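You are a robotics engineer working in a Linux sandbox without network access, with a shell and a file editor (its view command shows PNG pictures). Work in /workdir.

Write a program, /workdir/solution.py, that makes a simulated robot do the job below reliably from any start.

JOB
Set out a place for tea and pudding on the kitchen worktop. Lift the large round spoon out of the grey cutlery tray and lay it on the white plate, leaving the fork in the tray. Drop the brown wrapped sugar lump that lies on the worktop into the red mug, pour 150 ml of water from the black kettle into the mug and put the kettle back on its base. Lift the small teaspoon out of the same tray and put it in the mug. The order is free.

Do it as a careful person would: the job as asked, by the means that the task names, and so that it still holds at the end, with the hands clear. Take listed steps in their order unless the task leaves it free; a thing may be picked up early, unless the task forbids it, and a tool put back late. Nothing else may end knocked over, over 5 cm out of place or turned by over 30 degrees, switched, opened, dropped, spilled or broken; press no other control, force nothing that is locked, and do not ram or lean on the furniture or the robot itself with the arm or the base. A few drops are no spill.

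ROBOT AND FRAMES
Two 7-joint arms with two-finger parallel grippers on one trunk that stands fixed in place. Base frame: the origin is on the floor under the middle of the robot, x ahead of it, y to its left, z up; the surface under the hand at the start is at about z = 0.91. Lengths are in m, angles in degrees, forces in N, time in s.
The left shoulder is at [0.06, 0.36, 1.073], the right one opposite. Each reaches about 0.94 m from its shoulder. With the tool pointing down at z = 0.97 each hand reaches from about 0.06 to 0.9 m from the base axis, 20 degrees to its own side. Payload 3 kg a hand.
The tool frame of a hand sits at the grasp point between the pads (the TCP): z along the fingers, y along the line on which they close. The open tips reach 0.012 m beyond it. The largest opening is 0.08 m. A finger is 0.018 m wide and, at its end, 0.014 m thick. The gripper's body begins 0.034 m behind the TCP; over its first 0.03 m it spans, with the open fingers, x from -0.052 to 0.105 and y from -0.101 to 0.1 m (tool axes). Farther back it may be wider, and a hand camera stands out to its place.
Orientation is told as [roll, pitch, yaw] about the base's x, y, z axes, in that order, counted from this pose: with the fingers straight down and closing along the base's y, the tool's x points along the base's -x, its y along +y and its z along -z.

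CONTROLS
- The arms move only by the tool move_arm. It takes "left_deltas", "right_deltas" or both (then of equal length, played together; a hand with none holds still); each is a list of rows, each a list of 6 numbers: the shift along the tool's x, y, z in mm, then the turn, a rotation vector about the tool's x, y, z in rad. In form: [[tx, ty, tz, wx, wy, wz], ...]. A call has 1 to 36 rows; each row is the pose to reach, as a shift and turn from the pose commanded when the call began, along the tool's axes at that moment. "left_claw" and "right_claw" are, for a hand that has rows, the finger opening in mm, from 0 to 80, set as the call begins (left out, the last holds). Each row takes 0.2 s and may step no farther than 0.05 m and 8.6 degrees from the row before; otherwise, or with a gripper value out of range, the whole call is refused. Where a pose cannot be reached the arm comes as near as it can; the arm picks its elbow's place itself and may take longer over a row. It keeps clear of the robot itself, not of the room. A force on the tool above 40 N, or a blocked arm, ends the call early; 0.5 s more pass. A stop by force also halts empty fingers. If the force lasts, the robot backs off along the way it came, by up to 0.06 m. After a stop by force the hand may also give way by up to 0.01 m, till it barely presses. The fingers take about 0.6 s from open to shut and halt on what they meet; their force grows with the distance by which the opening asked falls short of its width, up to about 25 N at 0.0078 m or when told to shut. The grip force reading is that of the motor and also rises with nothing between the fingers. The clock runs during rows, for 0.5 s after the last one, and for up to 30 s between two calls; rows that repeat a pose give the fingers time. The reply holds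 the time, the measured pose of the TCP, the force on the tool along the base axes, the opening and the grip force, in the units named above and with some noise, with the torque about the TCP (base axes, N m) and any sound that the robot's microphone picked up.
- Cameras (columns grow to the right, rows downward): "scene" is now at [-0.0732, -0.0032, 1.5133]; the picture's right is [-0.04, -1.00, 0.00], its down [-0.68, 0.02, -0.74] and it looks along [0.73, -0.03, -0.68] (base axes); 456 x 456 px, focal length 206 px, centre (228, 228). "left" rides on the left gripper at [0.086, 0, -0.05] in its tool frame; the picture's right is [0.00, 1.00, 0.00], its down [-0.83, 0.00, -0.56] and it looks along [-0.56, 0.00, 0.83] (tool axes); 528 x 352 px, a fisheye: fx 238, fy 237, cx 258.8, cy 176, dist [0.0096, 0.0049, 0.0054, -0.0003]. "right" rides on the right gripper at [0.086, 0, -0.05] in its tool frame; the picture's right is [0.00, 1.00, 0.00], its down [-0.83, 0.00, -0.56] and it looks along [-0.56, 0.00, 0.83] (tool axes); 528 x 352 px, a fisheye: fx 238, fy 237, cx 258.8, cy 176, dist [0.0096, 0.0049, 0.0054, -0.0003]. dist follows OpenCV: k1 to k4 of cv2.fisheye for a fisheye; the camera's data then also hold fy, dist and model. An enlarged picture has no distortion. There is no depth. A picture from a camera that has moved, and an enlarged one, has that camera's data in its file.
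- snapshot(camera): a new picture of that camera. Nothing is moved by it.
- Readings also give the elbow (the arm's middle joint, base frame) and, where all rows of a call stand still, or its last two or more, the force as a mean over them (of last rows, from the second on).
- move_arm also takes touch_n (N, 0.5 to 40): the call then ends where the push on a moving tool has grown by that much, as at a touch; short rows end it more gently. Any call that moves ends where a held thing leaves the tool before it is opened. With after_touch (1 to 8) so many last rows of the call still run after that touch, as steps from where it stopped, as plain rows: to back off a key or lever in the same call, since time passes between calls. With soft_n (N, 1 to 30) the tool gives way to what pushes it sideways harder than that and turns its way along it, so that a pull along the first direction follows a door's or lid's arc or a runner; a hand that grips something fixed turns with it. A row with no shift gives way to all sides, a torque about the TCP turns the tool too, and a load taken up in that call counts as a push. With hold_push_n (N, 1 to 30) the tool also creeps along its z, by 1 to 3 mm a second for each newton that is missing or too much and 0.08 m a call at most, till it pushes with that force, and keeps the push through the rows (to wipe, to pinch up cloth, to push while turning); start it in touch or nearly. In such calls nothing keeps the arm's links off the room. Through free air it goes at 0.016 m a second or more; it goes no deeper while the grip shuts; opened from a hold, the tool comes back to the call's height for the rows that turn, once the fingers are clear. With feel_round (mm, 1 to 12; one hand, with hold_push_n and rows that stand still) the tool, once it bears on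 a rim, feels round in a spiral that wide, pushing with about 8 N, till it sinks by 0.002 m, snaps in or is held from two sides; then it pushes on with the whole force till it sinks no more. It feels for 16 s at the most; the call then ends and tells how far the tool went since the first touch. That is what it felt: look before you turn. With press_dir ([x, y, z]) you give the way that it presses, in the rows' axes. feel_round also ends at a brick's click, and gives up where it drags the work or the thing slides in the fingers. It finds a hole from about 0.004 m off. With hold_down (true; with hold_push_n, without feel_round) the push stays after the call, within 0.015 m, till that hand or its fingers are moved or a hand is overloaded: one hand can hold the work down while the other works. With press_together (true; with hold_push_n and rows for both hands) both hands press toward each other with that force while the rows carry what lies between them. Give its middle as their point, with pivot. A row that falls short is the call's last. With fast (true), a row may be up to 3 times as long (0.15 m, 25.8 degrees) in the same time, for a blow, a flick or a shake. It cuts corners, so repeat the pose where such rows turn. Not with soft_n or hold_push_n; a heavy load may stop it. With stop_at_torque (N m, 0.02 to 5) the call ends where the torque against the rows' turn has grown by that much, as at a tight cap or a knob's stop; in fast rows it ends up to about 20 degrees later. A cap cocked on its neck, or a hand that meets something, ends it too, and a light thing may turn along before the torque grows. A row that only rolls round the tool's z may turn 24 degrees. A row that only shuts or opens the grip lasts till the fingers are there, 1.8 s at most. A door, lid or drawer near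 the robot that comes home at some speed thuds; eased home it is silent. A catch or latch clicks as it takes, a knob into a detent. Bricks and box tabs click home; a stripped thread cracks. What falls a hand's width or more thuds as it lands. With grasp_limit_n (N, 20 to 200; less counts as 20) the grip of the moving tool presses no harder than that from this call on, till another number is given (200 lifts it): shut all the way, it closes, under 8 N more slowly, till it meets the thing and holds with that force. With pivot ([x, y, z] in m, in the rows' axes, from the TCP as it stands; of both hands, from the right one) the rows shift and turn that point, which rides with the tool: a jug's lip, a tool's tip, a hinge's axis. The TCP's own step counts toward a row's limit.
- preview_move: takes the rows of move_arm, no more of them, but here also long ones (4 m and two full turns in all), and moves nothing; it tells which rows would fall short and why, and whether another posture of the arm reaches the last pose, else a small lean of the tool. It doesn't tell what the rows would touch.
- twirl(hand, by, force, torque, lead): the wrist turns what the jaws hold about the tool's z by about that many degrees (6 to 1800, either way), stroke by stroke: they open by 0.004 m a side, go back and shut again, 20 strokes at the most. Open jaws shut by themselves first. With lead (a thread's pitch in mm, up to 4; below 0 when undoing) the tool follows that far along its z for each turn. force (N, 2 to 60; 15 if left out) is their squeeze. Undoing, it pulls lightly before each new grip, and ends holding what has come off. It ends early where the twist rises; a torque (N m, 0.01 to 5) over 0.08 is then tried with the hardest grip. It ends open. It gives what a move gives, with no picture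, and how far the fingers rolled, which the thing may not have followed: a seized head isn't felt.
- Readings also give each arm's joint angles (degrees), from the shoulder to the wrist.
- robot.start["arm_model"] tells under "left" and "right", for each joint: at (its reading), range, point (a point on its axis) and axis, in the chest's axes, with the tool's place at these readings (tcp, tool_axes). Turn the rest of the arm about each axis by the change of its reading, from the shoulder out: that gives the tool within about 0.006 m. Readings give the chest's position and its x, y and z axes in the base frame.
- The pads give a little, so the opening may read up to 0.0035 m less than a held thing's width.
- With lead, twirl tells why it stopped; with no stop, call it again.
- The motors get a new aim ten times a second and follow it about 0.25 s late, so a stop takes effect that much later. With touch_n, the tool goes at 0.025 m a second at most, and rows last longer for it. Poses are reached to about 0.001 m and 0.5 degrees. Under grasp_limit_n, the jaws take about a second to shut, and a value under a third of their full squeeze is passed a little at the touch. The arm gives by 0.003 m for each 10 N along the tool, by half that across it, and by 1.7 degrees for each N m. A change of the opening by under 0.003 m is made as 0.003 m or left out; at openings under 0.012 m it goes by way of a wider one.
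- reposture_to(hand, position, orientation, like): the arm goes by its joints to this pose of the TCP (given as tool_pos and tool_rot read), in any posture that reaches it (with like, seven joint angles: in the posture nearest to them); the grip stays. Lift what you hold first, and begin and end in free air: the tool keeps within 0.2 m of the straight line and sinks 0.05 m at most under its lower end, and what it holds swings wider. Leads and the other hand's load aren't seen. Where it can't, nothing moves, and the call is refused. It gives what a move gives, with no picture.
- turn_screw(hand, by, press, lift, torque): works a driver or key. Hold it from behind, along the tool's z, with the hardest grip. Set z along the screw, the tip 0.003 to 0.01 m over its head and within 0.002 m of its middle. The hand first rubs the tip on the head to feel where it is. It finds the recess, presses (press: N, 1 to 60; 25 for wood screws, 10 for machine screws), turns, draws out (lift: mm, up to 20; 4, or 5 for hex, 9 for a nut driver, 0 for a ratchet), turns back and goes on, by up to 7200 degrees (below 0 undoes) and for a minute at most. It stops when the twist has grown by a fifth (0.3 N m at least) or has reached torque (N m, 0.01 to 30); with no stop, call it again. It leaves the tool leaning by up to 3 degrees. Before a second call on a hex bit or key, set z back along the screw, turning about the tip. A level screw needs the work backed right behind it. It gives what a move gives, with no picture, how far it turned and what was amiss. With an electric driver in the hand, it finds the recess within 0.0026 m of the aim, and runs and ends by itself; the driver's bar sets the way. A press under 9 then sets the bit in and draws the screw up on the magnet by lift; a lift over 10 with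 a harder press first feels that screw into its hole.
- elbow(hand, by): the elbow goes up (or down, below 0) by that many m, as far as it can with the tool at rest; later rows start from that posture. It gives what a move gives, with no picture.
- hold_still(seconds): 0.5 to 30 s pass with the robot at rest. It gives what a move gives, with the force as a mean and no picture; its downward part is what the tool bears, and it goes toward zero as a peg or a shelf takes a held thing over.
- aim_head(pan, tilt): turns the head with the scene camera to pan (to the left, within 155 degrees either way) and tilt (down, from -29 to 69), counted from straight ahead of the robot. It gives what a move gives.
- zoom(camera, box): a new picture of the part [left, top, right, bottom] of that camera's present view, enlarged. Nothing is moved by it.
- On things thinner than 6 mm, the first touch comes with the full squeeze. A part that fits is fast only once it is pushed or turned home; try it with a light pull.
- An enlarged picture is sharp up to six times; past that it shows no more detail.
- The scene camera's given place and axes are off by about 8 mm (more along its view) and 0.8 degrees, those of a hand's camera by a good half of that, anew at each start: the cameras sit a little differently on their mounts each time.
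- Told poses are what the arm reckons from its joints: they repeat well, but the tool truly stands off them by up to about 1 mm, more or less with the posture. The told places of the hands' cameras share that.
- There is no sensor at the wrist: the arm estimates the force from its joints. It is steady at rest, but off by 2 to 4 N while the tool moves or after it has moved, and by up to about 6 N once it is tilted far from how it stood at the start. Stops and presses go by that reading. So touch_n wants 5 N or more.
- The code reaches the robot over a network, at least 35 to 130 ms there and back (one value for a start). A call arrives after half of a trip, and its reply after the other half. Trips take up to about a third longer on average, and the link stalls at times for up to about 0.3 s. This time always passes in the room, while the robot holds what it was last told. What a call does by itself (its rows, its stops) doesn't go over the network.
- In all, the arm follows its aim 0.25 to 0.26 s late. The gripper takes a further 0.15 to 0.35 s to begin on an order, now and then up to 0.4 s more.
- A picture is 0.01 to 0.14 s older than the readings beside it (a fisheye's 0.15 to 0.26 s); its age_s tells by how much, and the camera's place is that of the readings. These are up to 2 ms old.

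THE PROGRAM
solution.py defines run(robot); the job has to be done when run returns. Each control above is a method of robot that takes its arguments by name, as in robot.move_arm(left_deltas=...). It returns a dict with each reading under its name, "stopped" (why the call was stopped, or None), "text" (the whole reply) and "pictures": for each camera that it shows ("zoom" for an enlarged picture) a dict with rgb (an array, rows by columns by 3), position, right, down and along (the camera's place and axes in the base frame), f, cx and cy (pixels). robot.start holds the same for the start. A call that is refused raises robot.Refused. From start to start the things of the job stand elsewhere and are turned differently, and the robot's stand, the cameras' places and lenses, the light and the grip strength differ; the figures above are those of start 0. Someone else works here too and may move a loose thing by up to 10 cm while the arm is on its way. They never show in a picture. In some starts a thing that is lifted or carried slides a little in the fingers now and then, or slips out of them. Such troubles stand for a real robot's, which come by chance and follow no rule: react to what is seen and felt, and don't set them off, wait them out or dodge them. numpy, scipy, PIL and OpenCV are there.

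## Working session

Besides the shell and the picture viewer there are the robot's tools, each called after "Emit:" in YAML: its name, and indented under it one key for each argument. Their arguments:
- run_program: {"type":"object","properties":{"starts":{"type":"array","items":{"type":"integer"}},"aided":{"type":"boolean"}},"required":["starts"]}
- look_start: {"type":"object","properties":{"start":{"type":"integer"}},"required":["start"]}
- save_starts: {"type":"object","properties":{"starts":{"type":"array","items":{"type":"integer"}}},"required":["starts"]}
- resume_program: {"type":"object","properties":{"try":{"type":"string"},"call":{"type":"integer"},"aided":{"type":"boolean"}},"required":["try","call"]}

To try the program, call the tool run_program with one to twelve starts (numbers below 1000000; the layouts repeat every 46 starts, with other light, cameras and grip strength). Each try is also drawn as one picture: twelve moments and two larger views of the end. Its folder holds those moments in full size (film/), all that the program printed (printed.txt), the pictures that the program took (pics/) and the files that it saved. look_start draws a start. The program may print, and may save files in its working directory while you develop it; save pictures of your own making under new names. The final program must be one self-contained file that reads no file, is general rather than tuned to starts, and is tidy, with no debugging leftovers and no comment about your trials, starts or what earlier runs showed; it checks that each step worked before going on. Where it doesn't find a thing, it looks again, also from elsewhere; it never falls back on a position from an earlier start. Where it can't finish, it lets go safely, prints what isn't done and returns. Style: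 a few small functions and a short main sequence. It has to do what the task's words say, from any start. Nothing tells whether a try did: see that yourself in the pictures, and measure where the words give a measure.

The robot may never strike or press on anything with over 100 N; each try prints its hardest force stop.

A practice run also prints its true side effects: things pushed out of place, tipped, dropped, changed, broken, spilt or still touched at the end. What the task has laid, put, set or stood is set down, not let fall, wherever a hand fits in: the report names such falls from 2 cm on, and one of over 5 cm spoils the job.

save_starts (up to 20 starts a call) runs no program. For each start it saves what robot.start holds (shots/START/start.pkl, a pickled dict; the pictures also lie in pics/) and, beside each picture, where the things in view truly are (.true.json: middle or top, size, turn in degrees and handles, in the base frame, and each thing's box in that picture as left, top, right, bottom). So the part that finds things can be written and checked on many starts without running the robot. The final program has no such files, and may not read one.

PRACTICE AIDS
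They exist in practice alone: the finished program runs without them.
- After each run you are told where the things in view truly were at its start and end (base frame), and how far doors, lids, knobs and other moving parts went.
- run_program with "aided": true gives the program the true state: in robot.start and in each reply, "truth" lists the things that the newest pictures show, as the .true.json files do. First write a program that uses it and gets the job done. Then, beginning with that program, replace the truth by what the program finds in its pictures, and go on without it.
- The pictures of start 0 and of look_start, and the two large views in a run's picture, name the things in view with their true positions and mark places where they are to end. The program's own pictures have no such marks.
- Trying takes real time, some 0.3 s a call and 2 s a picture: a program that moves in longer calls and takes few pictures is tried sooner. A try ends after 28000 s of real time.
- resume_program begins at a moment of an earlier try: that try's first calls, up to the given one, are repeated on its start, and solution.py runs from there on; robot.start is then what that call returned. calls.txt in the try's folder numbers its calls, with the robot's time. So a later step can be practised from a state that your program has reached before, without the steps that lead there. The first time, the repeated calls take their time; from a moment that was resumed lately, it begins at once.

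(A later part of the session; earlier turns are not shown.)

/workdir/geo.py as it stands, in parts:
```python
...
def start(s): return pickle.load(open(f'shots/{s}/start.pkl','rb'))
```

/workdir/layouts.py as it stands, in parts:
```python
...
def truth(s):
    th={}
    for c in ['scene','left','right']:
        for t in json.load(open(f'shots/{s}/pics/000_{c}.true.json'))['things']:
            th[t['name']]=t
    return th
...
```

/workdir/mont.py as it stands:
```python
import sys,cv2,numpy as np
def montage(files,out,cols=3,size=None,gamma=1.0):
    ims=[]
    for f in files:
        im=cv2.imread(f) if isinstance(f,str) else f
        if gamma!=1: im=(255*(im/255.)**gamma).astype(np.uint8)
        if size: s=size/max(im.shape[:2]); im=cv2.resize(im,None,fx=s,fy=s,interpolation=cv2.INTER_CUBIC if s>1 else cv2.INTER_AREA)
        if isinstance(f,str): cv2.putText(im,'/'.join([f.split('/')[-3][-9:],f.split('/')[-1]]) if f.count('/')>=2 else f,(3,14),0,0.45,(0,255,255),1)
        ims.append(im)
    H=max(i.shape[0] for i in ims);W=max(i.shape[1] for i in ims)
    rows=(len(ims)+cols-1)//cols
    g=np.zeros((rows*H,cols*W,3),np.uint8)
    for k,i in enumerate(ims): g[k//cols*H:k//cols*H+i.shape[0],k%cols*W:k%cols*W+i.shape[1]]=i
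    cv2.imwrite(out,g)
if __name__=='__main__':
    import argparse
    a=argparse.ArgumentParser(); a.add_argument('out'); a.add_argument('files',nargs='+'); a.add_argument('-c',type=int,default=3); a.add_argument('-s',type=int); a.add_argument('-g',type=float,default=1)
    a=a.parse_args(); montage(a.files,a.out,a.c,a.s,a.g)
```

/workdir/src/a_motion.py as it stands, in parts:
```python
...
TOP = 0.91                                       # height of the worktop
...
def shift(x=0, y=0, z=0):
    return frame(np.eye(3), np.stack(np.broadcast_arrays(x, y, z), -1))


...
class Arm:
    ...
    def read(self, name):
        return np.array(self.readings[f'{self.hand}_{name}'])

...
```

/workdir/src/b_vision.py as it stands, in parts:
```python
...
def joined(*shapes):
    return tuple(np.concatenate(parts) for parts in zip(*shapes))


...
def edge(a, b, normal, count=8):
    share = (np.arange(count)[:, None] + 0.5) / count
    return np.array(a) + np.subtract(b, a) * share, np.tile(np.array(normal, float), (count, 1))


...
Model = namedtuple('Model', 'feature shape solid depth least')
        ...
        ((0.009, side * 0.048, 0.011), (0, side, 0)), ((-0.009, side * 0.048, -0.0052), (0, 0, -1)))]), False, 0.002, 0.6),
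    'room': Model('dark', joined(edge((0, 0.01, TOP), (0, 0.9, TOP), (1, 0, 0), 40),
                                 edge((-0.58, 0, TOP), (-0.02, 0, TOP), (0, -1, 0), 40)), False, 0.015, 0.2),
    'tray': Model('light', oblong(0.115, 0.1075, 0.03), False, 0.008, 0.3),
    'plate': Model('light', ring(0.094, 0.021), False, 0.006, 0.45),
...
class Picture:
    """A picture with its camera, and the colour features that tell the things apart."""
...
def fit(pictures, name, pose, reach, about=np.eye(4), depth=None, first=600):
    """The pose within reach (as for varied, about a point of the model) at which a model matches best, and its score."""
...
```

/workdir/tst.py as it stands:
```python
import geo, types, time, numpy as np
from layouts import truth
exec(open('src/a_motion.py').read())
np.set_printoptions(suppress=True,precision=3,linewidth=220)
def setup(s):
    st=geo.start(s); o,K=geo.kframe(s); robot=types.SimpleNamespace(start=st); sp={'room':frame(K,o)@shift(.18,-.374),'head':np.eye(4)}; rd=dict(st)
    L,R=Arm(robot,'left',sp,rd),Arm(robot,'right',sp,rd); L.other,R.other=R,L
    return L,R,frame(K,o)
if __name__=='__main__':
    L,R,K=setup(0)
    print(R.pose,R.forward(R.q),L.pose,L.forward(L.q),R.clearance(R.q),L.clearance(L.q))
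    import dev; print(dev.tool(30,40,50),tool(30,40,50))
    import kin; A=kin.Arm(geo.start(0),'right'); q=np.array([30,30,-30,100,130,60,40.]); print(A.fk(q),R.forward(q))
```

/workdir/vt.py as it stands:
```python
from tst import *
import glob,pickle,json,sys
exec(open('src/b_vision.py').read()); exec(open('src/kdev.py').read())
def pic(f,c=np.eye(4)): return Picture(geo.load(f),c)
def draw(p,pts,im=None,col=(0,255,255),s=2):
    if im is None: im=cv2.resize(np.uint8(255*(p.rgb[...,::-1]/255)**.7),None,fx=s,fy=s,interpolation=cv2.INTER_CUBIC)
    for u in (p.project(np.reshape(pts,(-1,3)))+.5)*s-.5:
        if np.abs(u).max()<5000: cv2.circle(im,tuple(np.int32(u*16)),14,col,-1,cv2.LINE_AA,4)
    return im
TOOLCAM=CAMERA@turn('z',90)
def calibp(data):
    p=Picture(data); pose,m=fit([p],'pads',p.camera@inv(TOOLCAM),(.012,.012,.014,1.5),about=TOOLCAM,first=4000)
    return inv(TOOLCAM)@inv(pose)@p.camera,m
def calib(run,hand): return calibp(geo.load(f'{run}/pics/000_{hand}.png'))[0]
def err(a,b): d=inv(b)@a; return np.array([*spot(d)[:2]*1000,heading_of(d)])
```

View /workdir/mine/m.png

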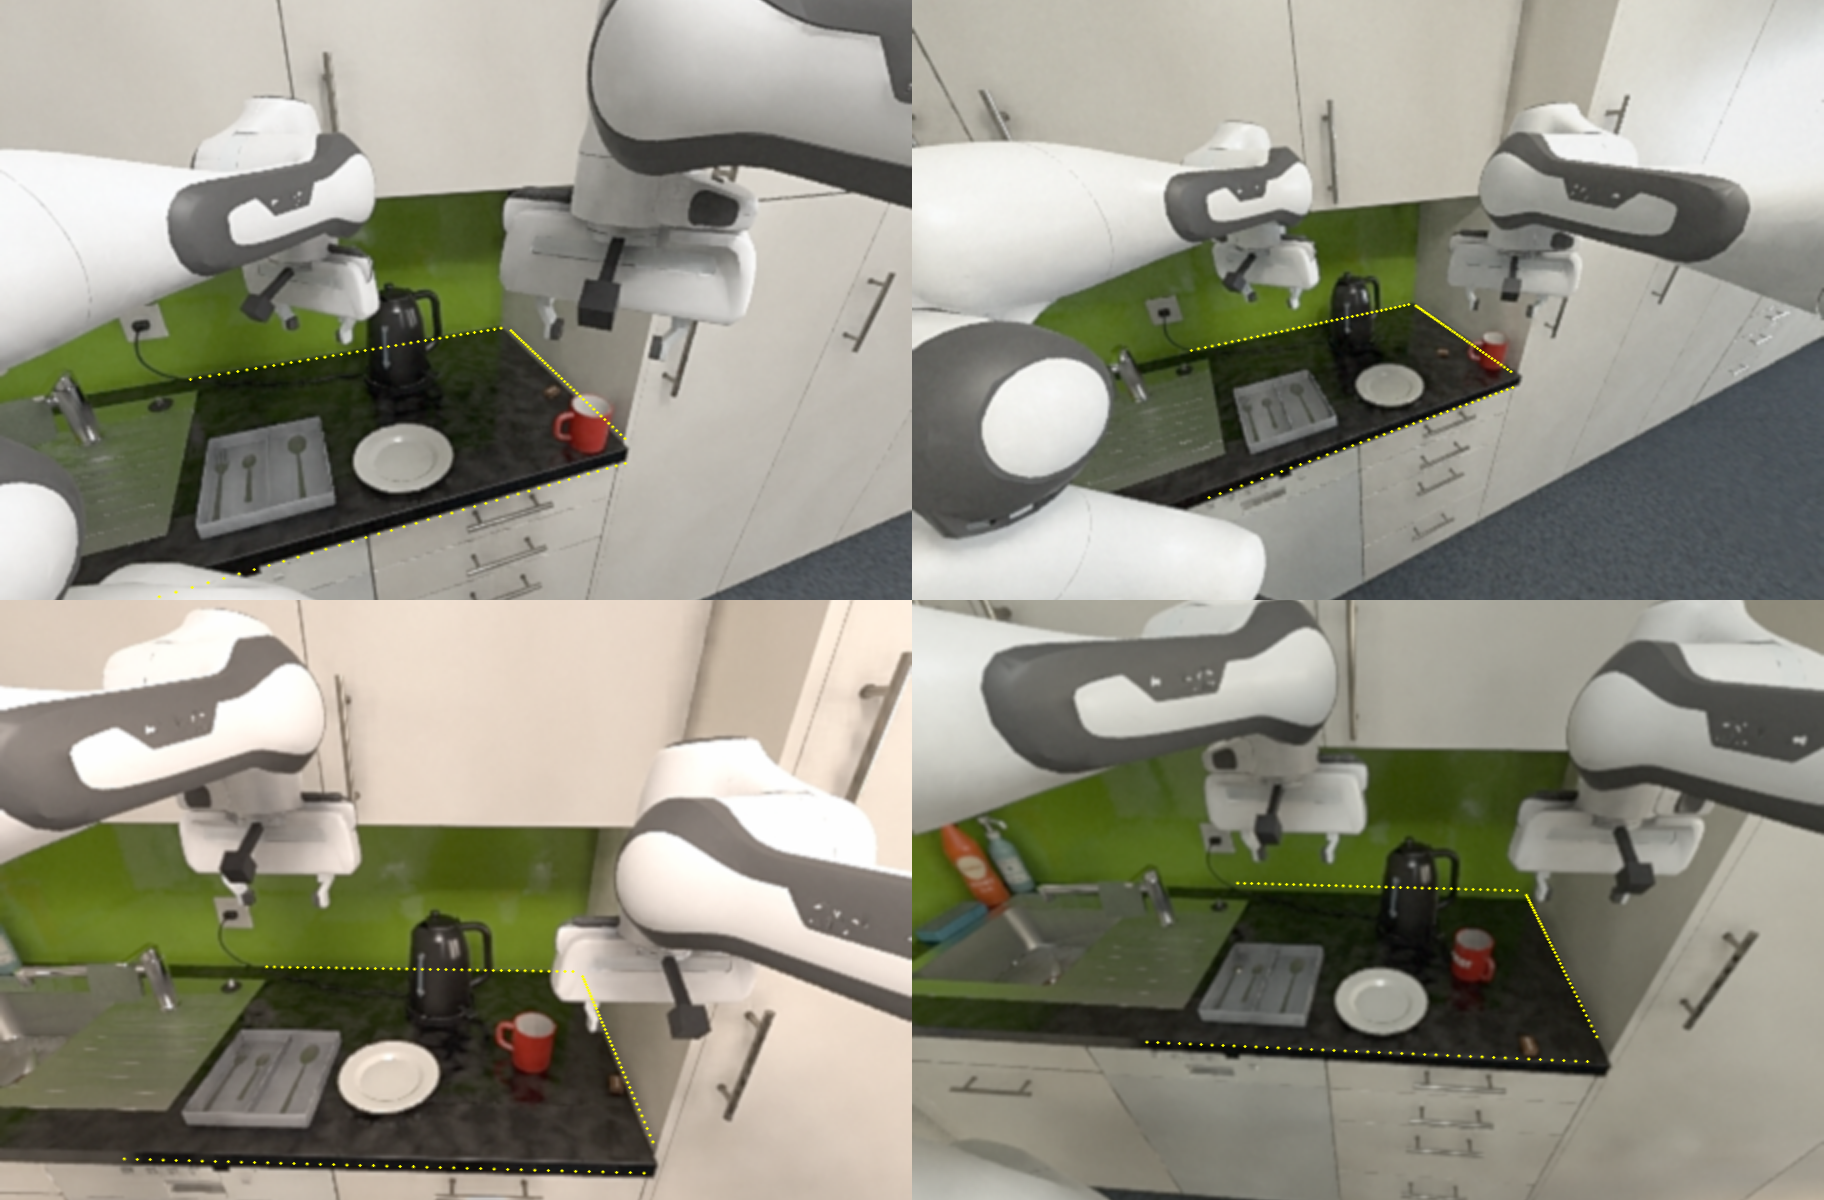

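```bash
cd /workdir; python3 - <<'E'
s=open('src/b_vision.py').read()
old=s[s.index("    'room': Model("):s.index("    'tray': Model(")]
new="""    'room': Model('dark', joined(edge((0, 0.01, TOP), (0, 0.75, TOP), (1, 0, 0), 40),
                                 edge((-0.58, 0, TOP), (-0.02, 0, TOP), (0, -1, 0), 40),
                                 edge((-0.61, 0.01, TOP - 0.03), (-0.61, 0.9, TOP - 0.03), (-1, 0, -1), 20)), False, 0.008, 0.2),
"""
s=s.replace(old,new); open('src/b_vision.py','w').write(s)
E
cat > t9.py <<'E'
from vt import *
np.set_printoptions(precision=0,linewidth=300)
out=[]
for s in range(46):
    L,R,K=setup(s); T=truth(s); D=L.robot.start['pictures']; room=K@shift(.18,-.374)
    S=Picture(D['scene']); t=time.time(); H=[Picture(D[h],calibp(D[h])[0]) for h in ('left','right')]
    r,m0=fit([S],'room',shift(1,0),(.4,.8,0,70),depth=.066,first=20000); e=err(r,room)
    r,m=fit(H,'room',r,(.07,.07,0,4),depth=.03)
    r,m=fit(H,'room',r,(.015,.015,0,1.5)); out.append([s,*e,*err(r,room)*(1,1,10),m0*100,m*100,time.time()-t])
print(np.array(out).T)
E
python3 t9.py; python3 mont.py mine/m.png shots/{0,6,45,12,31,16}/pics/000_{left,right}.png -c 4 -s 450 -g 0.7
```

```text
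[[  0.   1.   2.   3.   4.   5.   6.   7.   8.   9.  10.  11.  12.  13.  14.  15.  16.  17.  18.  19.  20.  21.  22.  23.  24.  25.  26.  27.  28.  29.  30.  31.  32.  33.  34.  35.  36.  37.  38.  39.  40.  41.  42.  43.  44.  45.]
 [ 22.  18. -12.  23.  33. -21.   4.  -8.  20.  14.  20.  -0. -17.  -3.   5.   9.  10. -13. -18.  19.   3.  10.  -6.  24.   7.  -2. -11.  31.  26.   6.  20.  -2.  -4.   6.  23.  20. -18.  15.  31. -47.  -9. -17. -18.  -6.  19.   5.]
 [-10.  19.  20.   4.  13.   6.  12.  21. -26.  25.  15.  18.  18.   7.  -5.  22.  25.   6.  -6.  41. -10. -44.   9. -15.  30.  -0.  23. -25. -18.  -7.  10.   2. -15.  -7. -10.  -3.  17. -30.  -4. -13.  12.  -7.  21.   8.   1.   1.]
 [  0.   2.   1.   1.   1.  -0.  -1.   0.  -1.   1.  -0.   1.  -0.  -1.   1.   1.   1.   1.  -0.   2.   0.  -1.   0.   1.   1.  -0.   2.  -0.  -0.  -2.  -1.   0.   1.   0.   0.  -0.  -0.   0.   1.  -1.  -0.  -1.  -1.   1.   0.   1.]
 [  1.   3.   7.   3.   0.   1.  -1.   1.   2.  -0.  -1.  -1.  -3.   3.  -6.   3.  -0.   2.   6.   1.  -1.  -2.   5.  -7.   0.  -3.   4.   5.  -7.   2.   7.  -0.   7.  -2. -10.  17.   6.   0.  -3.   3.   0.  -3.   2.   1.   2.  -1.]
 [ -1.   4.  12.  -1.   1.   1.  -7.   1.   1.   3.   6.   0.   6.  -3.  -1.  -3.  -0.  -4.  -0.   3.   2.  -1.   4.  -7.   4.  -3.  -0.  -1.  -6.  -2.  -3.   4.   1.   2.   2.   7.   0.   1.  -4.   3.   4.  -2.  -7.  -1.  -3.   4.]
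 [ -1.   4.   6.   1.  -0.   1.  -5.  -1.   3.  -0.   1.  -3.   4.  -2.  -2.  -2.   0.  -3.   2.   2.  -0.  -1.   3.  -5.   1.  -3.  -0.   3.  -7.  -3.   0.   1.   1.   4.  -2.   7.   0.   0.  -3.  -0.   4.  -4.  -2.  -1.  -1.  -3.]
 [ 69.  73.  72.  68.  71.  70.  70.  73.  60.  72.  69.  70.  72.  74.  72.  72.  61.  71.  74.  72.  69.  71.  70.  65.  73.  65.  73.  73.  66.  71.  69.  71.  69.  73.  69.  65.  69.  70.  72.  74.  73.  74.  73.  73.  71.  66.]
 [ 50.  44.  47.  43.  50.  40.  35.  46.  40.  46.  47.  43.  48.  51.  38.  46.  50.  42.  49.  46.  44.  50.  45.  45.  47.  37.  49.  45.  53.  46.  41.  41.  49.  41.  40.  39.  40.  46.  48.  52.  47.  40.  39.  51.  48.  34.]
 [  3.   3.   3.   3.   3.   3.   3.   3.   3.   3.   3.   3.   3.   3.   3.   3.   3.   3.   3.   3.   3.   2.   3.   3.   3.   3.   3.   3.   3.   3.   3.   3.   3.   3.   3.   3.   2.   2.   3.   3.   3.   3.   3.   3.   3.   3.]]
```

View /workdir/mine/m.png

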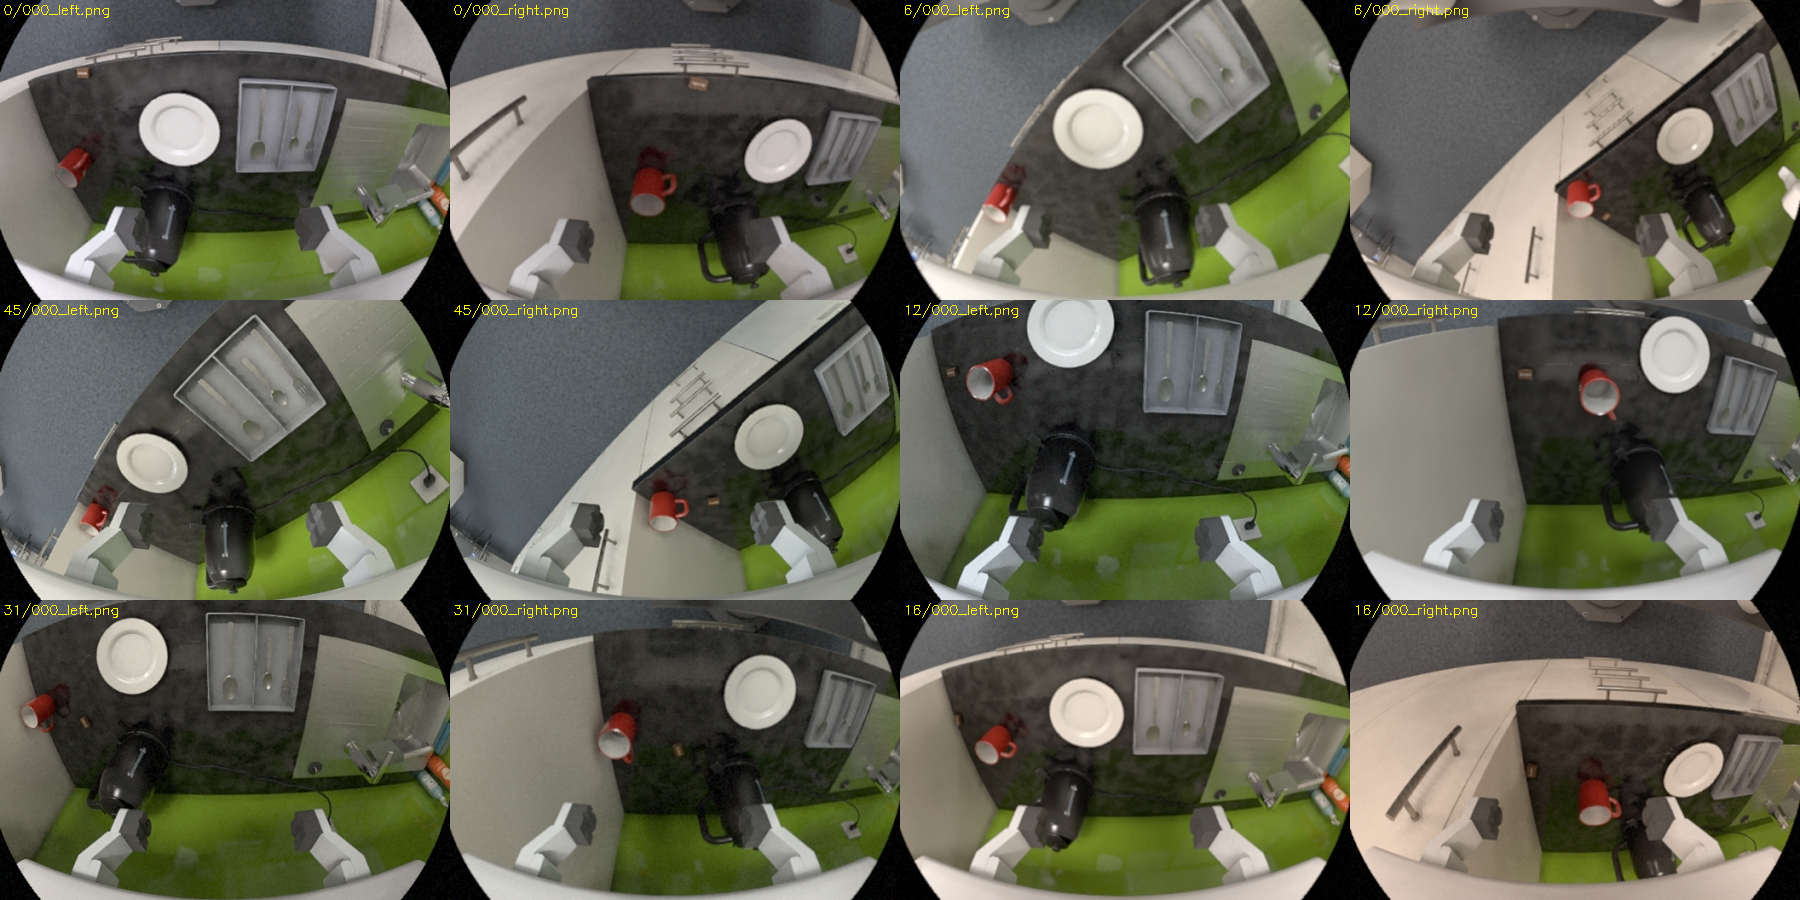

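```bash
cd /workdir; ls runs/018_start24/pics | grep png | tr '\n' ' '; cat runs/018_start24/printed.txt | cut -c1-260 | grep -v '^\[' | tail -32; fs=$(ls runs/018_start24/pics/*.png | tail -30); python3 mont.py mine/m.png $(echo $fs | tr ' ' '\n' | sed -n '1p;2p;13p;14p;19p;20p;25p;26p;27p;28p;29p;30p') -c 4 -s 450 -g 0.7
```

```text
000_left.png 000_right.png 000_scene.png 009_right.png 022_right.png 035_right.png 048_right.png 049_zoom.png 071_right.png 072_zoom.png 080_right.png 081_zoom.png 090_right.png 091_zoom.png 099_right.png 100_zoom.png 108_right.png 109_zoom.png 117_right.png 118_zoom.png 125_right.png 127_zoom.png 134_right.png 135_zoom.png 143_right.png 144_zoom.png 152_right.png 153_zoom.png 161_right.png 162_zoom.png 169_right.png 170_zoom.png 173_right.png 174_zoom.png 175_scene.png 176_zoom.png {'name': 'kettle base', 'centre': [0.81, -0.085, 0.921], 'size': [0.172, 0.172, 0.023], 'yaw': -78.0, 'tilt': 0, 'foot_top_z': [0.91, 0.933]}
0.056233773041903565 -77.24081303420189 [ 67.4   4.6 -46.6 122.5  43.2   9.5 -47.7] [np.float64(4.040052417051285), np.float64(4.863684252453842)]
pinch t 35.0 x [-3.7  0.8 -0. ] az -147.9 tcp [108.3  -0.3 179.7] tool z [  5.  -42.8] roll -2.2 tilt [0.1 0.2] w 0.0229 F [ 0.5 -2.7 -0.3]
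turn t 37.0 x [-4.   1.2 -0.1] az 174.0 tcp [108.3  -0.4 179.5] tool z [  5.9 -42.8] roll -2.4 tilt [0.1 0. ] w 0.0229 F [-1.5 -2.   0.9]
turn t 38.9 x [-4.1  2.2 -0. ] az 135.6 tcp [108.5  -0.1 179.7] tool z [  6.1 -41.9] roll -2.4 tilt [0.1 0.2] w 0.0229 F [-4.1 -1.9  2. ]
free t 42.0 x [-3.   2.2  0. ] az 135.5 tcp [144.3  -3.4 213.1] tool z [  5.8 -42.3] roll -2.4 tilt [-0. -0.] w 0.0478 F [-0.5 -0.5  0.3]
{'name': 'kettle base', 'centre': [0.81, -0.085, 0.921], 'size': [0.172, 0.172, 0.023], 'yaw': -78.0, 'tilt': 0, 'foot_top_z': [0.91, 0.933]}
0.049163794225665275 [ 93.2  41.  -61.8 108.3 -90.7  38.5 -37.8]
shut t 52.0 x [-3.   1.6 -0. ] az 134.9 tcp [ 99.1  -9.1 123. ] tool z [-30.6  -3. ] roll -0.5 tilt [0.1 0.2] w 0.0 F [ 0.2 -2.2 -0.9]
0.03 t 54.1 x [-15.8   3.    4.6] az 131.8 tcp [ 98.6  -9.6 141. ] tool z [-33.9  -0.2] roll -0.4 tilt [3.4 1.6] w 0.0 F [ -0.3  -1.7 -11.6]
0.06 t 56.5 x [-17.6  -5.1  41.5] az 130.4 tcp [ 98.7 -10.1 141.3] tool z [-35.2   0.9] roll -0.6 tilt [1.3 3.1] w 0.0 F [ -0.3  -2.  -12. ]
plan 0.0481834286424908 -108.20344825527172
over t 64.5 x [-255.   142.   109.7] az 71.6 tcp [ 98.7 -10.2 141.9] tool z [-35.5   1.2] roll -1.0 tilt [44.9  0.4] w 0.0 F [  0.2  -0.1 -11.1]
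55 t 66.7 x [-256.2  135.9  114.9] az 71.5 tcp [ 98.3  -9.5 141.2] tool z [-35.1   0.7] roll -1.5 tilt [54.4  0.5] w 0.0 F [  0.4  -0.9 -10.5]
62 t 68.5 x [-258.8  117.3  111. ] az 68.0 tcp [ 98.6 -10.  142.4] tool z [-37.3  -5.1] roll -2.9 tilt [56.5  0.3] w 0.0 F [  0.1  -0.5 -10.4]
68 t 70.6 x [-261.3  120.3  121.3] az 70.6 tcp [ 98.8 -10.2 142.8] tool z [-37.6  -6.5] roll -3.8 tilt [66.4  0.4] w 0.0 F [  0.5  -0.3 -10.7]
72 t 72.2 x [-260.9  119.9  128.7] az 70.8 tcp [ 98.9 -10.1 142.6] tool z [-37.8  -6.6] roll -3.8 tilt [71.7  0.3] w 0.0 F [  0.2  -0.8 -10.8]
72 df [0.01, 0.02, 0.02, 0.02, 0.01] t 78.4 x [-260.1  120.4  129.3] az 73.0 tcp [ 98.8 -10.7 142.6] tool z [-37.4  -6.7] roll -4.0 tilt [72.  -0.3] w 0.0 F [  0.8  -0.7 -11.1]
74 df [0.48, 0.47, 0.47, 0.47, 0.46] t 84.4 x [-259.2  120.7  132.4] az 73.4 tcp [ 98.5 -10.3 142.6] tool z [-37.6  -6.8] roll -4.0 tilt [73.7 -0.5] w 0.0 F [ -0.1   0.1 -10.7]
76 df [-0.02, -0.02, -0.01, 0.0, 0.0] t 91.3 x [-260.7  120.2  136.2] az 72.0 tcp [ 98.3 -10.6 142.4] tool z [-37.8  -6.8] roll -3.9 tilt [75.5 -0.1] w 0.0 F [  0.   -1.2 -11.4]
78 df [0.12, 0.12, 0.12, 0.11, 0.11] t 97.7 x [-261.1  120.   141.6] az 71.0 tcp [ 98.9 -10.3 142.1] tool z [-38.1  -6.8] roll -3.9 tilt [78.   0.1] w 0.0 F [  0.7   0.4 -10.5]
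80 df [-0.03, -0.02, -0.03, -0.01, 0.0] t 104.7 x [-260.7  117.9  142.6] az 69.8 tcp [ 98.8 -10.3 142.5] tool z [-38.2  -6.8] roll -4.0 tilt [79.7  0.4] w 0.0 F [ 0.3 -0.5 -9.4]
82 df [-0.2, -0.18, -0.18, -0.16, -0.16] t 111.1 x [-261.   117.5  147.5] az 70.6 tcp [ 98.7 -10.7 142.7] tool z [-38.   -7.2] roll -4.0 tilt [81.6  0.1] w 0.0 F [  1.   -0.3 -10.6]
84 df [0.1, 0.11, 0.11, 0.11, 0.12] t 117.2 x [-261.7  116.1  150.3] az 70.7 tcp [ 98.8 -10.7 142.6] tool z [-38.2  -7.2] roll -4.1 tilt [83.1  0.1] w 0.0 F [  1.5  -0.2 -10.4]
86 df [-0.33, -0.31, -0.32, -0.31, -0.29] t 123.6 x [-263.6  114.6  155.3] az 66.3 tcp [ 98.9 -10.9 142.3] tool z [-37.9  -7.5] roll -3.9 tilt [85.3  0.5] w 0.0 F [  0.7   0.3 -10.7]
88 df [-0.08, -0.01, 0.04, 0.06, 0.1] t 130.1 x [-262.3  112.   162.3] az 71.5 tcp [ 98.8 -10.8 142.2] tool z [-38.1  -7.5] roll -4.1 tilt [87.1 -0. ] w 0.0 F [  1.4  -2.  -11.1]
90 df [0.36, 0.51, 0.61, 0.7, 0.76] t 136.6 x [-264.   110.5  168.8] az 39.0 tcp [ 98.7 -10.5 142.7] tool z [-38.3  -7.5] roll -4.0 tilt [89.1  0.6] w 0.0 F [ 1.3 -0.5 -9.3]
92 df [-0.1, 0.06, 0.18, 0.26, 0.32] t 142.9 x [-263.2  108.8  175.8] az -76.7 tcp [ 98.7 -10.8 142.2] tool z [-38.6  -7.7] roll -4.0 tilt [91.1  0.7] w 0.0 F [ 0.1 -0.8 -9.8]
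94 df [0.12, 0.24, 0.32, 0.38, 0.41] t 149.1 x [-265.8  106.3  182.4] az -98.8 tcp [ 98.6 -10.7 142.6] tool z [-38.4  -7.9] roll -4.0 tilt [93.2  0.6] w 0.0 F [ 0.  -1.  -9.1]
96 df [0.1, 0.33, 0.81, 0.88, 0.92] t 155.2 x [-265.3  103.6  188.1] az -96.2 tcp [ 99.  -10.7 142.2] tool z [-38.6  -7.8] roll -4.0 tilt [94.8  1.1] w 0.0 F [-0.8 -1.1 -8.1]
98 df [0.32, 0.45, 0.54, 0.6, 0.62] t 161.6 x [-266.9  101.3  195. ] az -103.8 tcp [ 98.9 -10.7 142.1] tool z [-38.7  -7.7] roll -4.1 tilt [97.1  0.6] w 0.0 F [ 0.9 -0.4 -7.6]
back t 165.4 x [-251.9  154.9   97.4] az 72.8 tcp [ 97.3 -10.3 159.4] tool z [-37.3  -5. ] roll -4.7 tilt [45.2  0.5] w 0.0 F [ 0.6 -0.6 -6.9]
```

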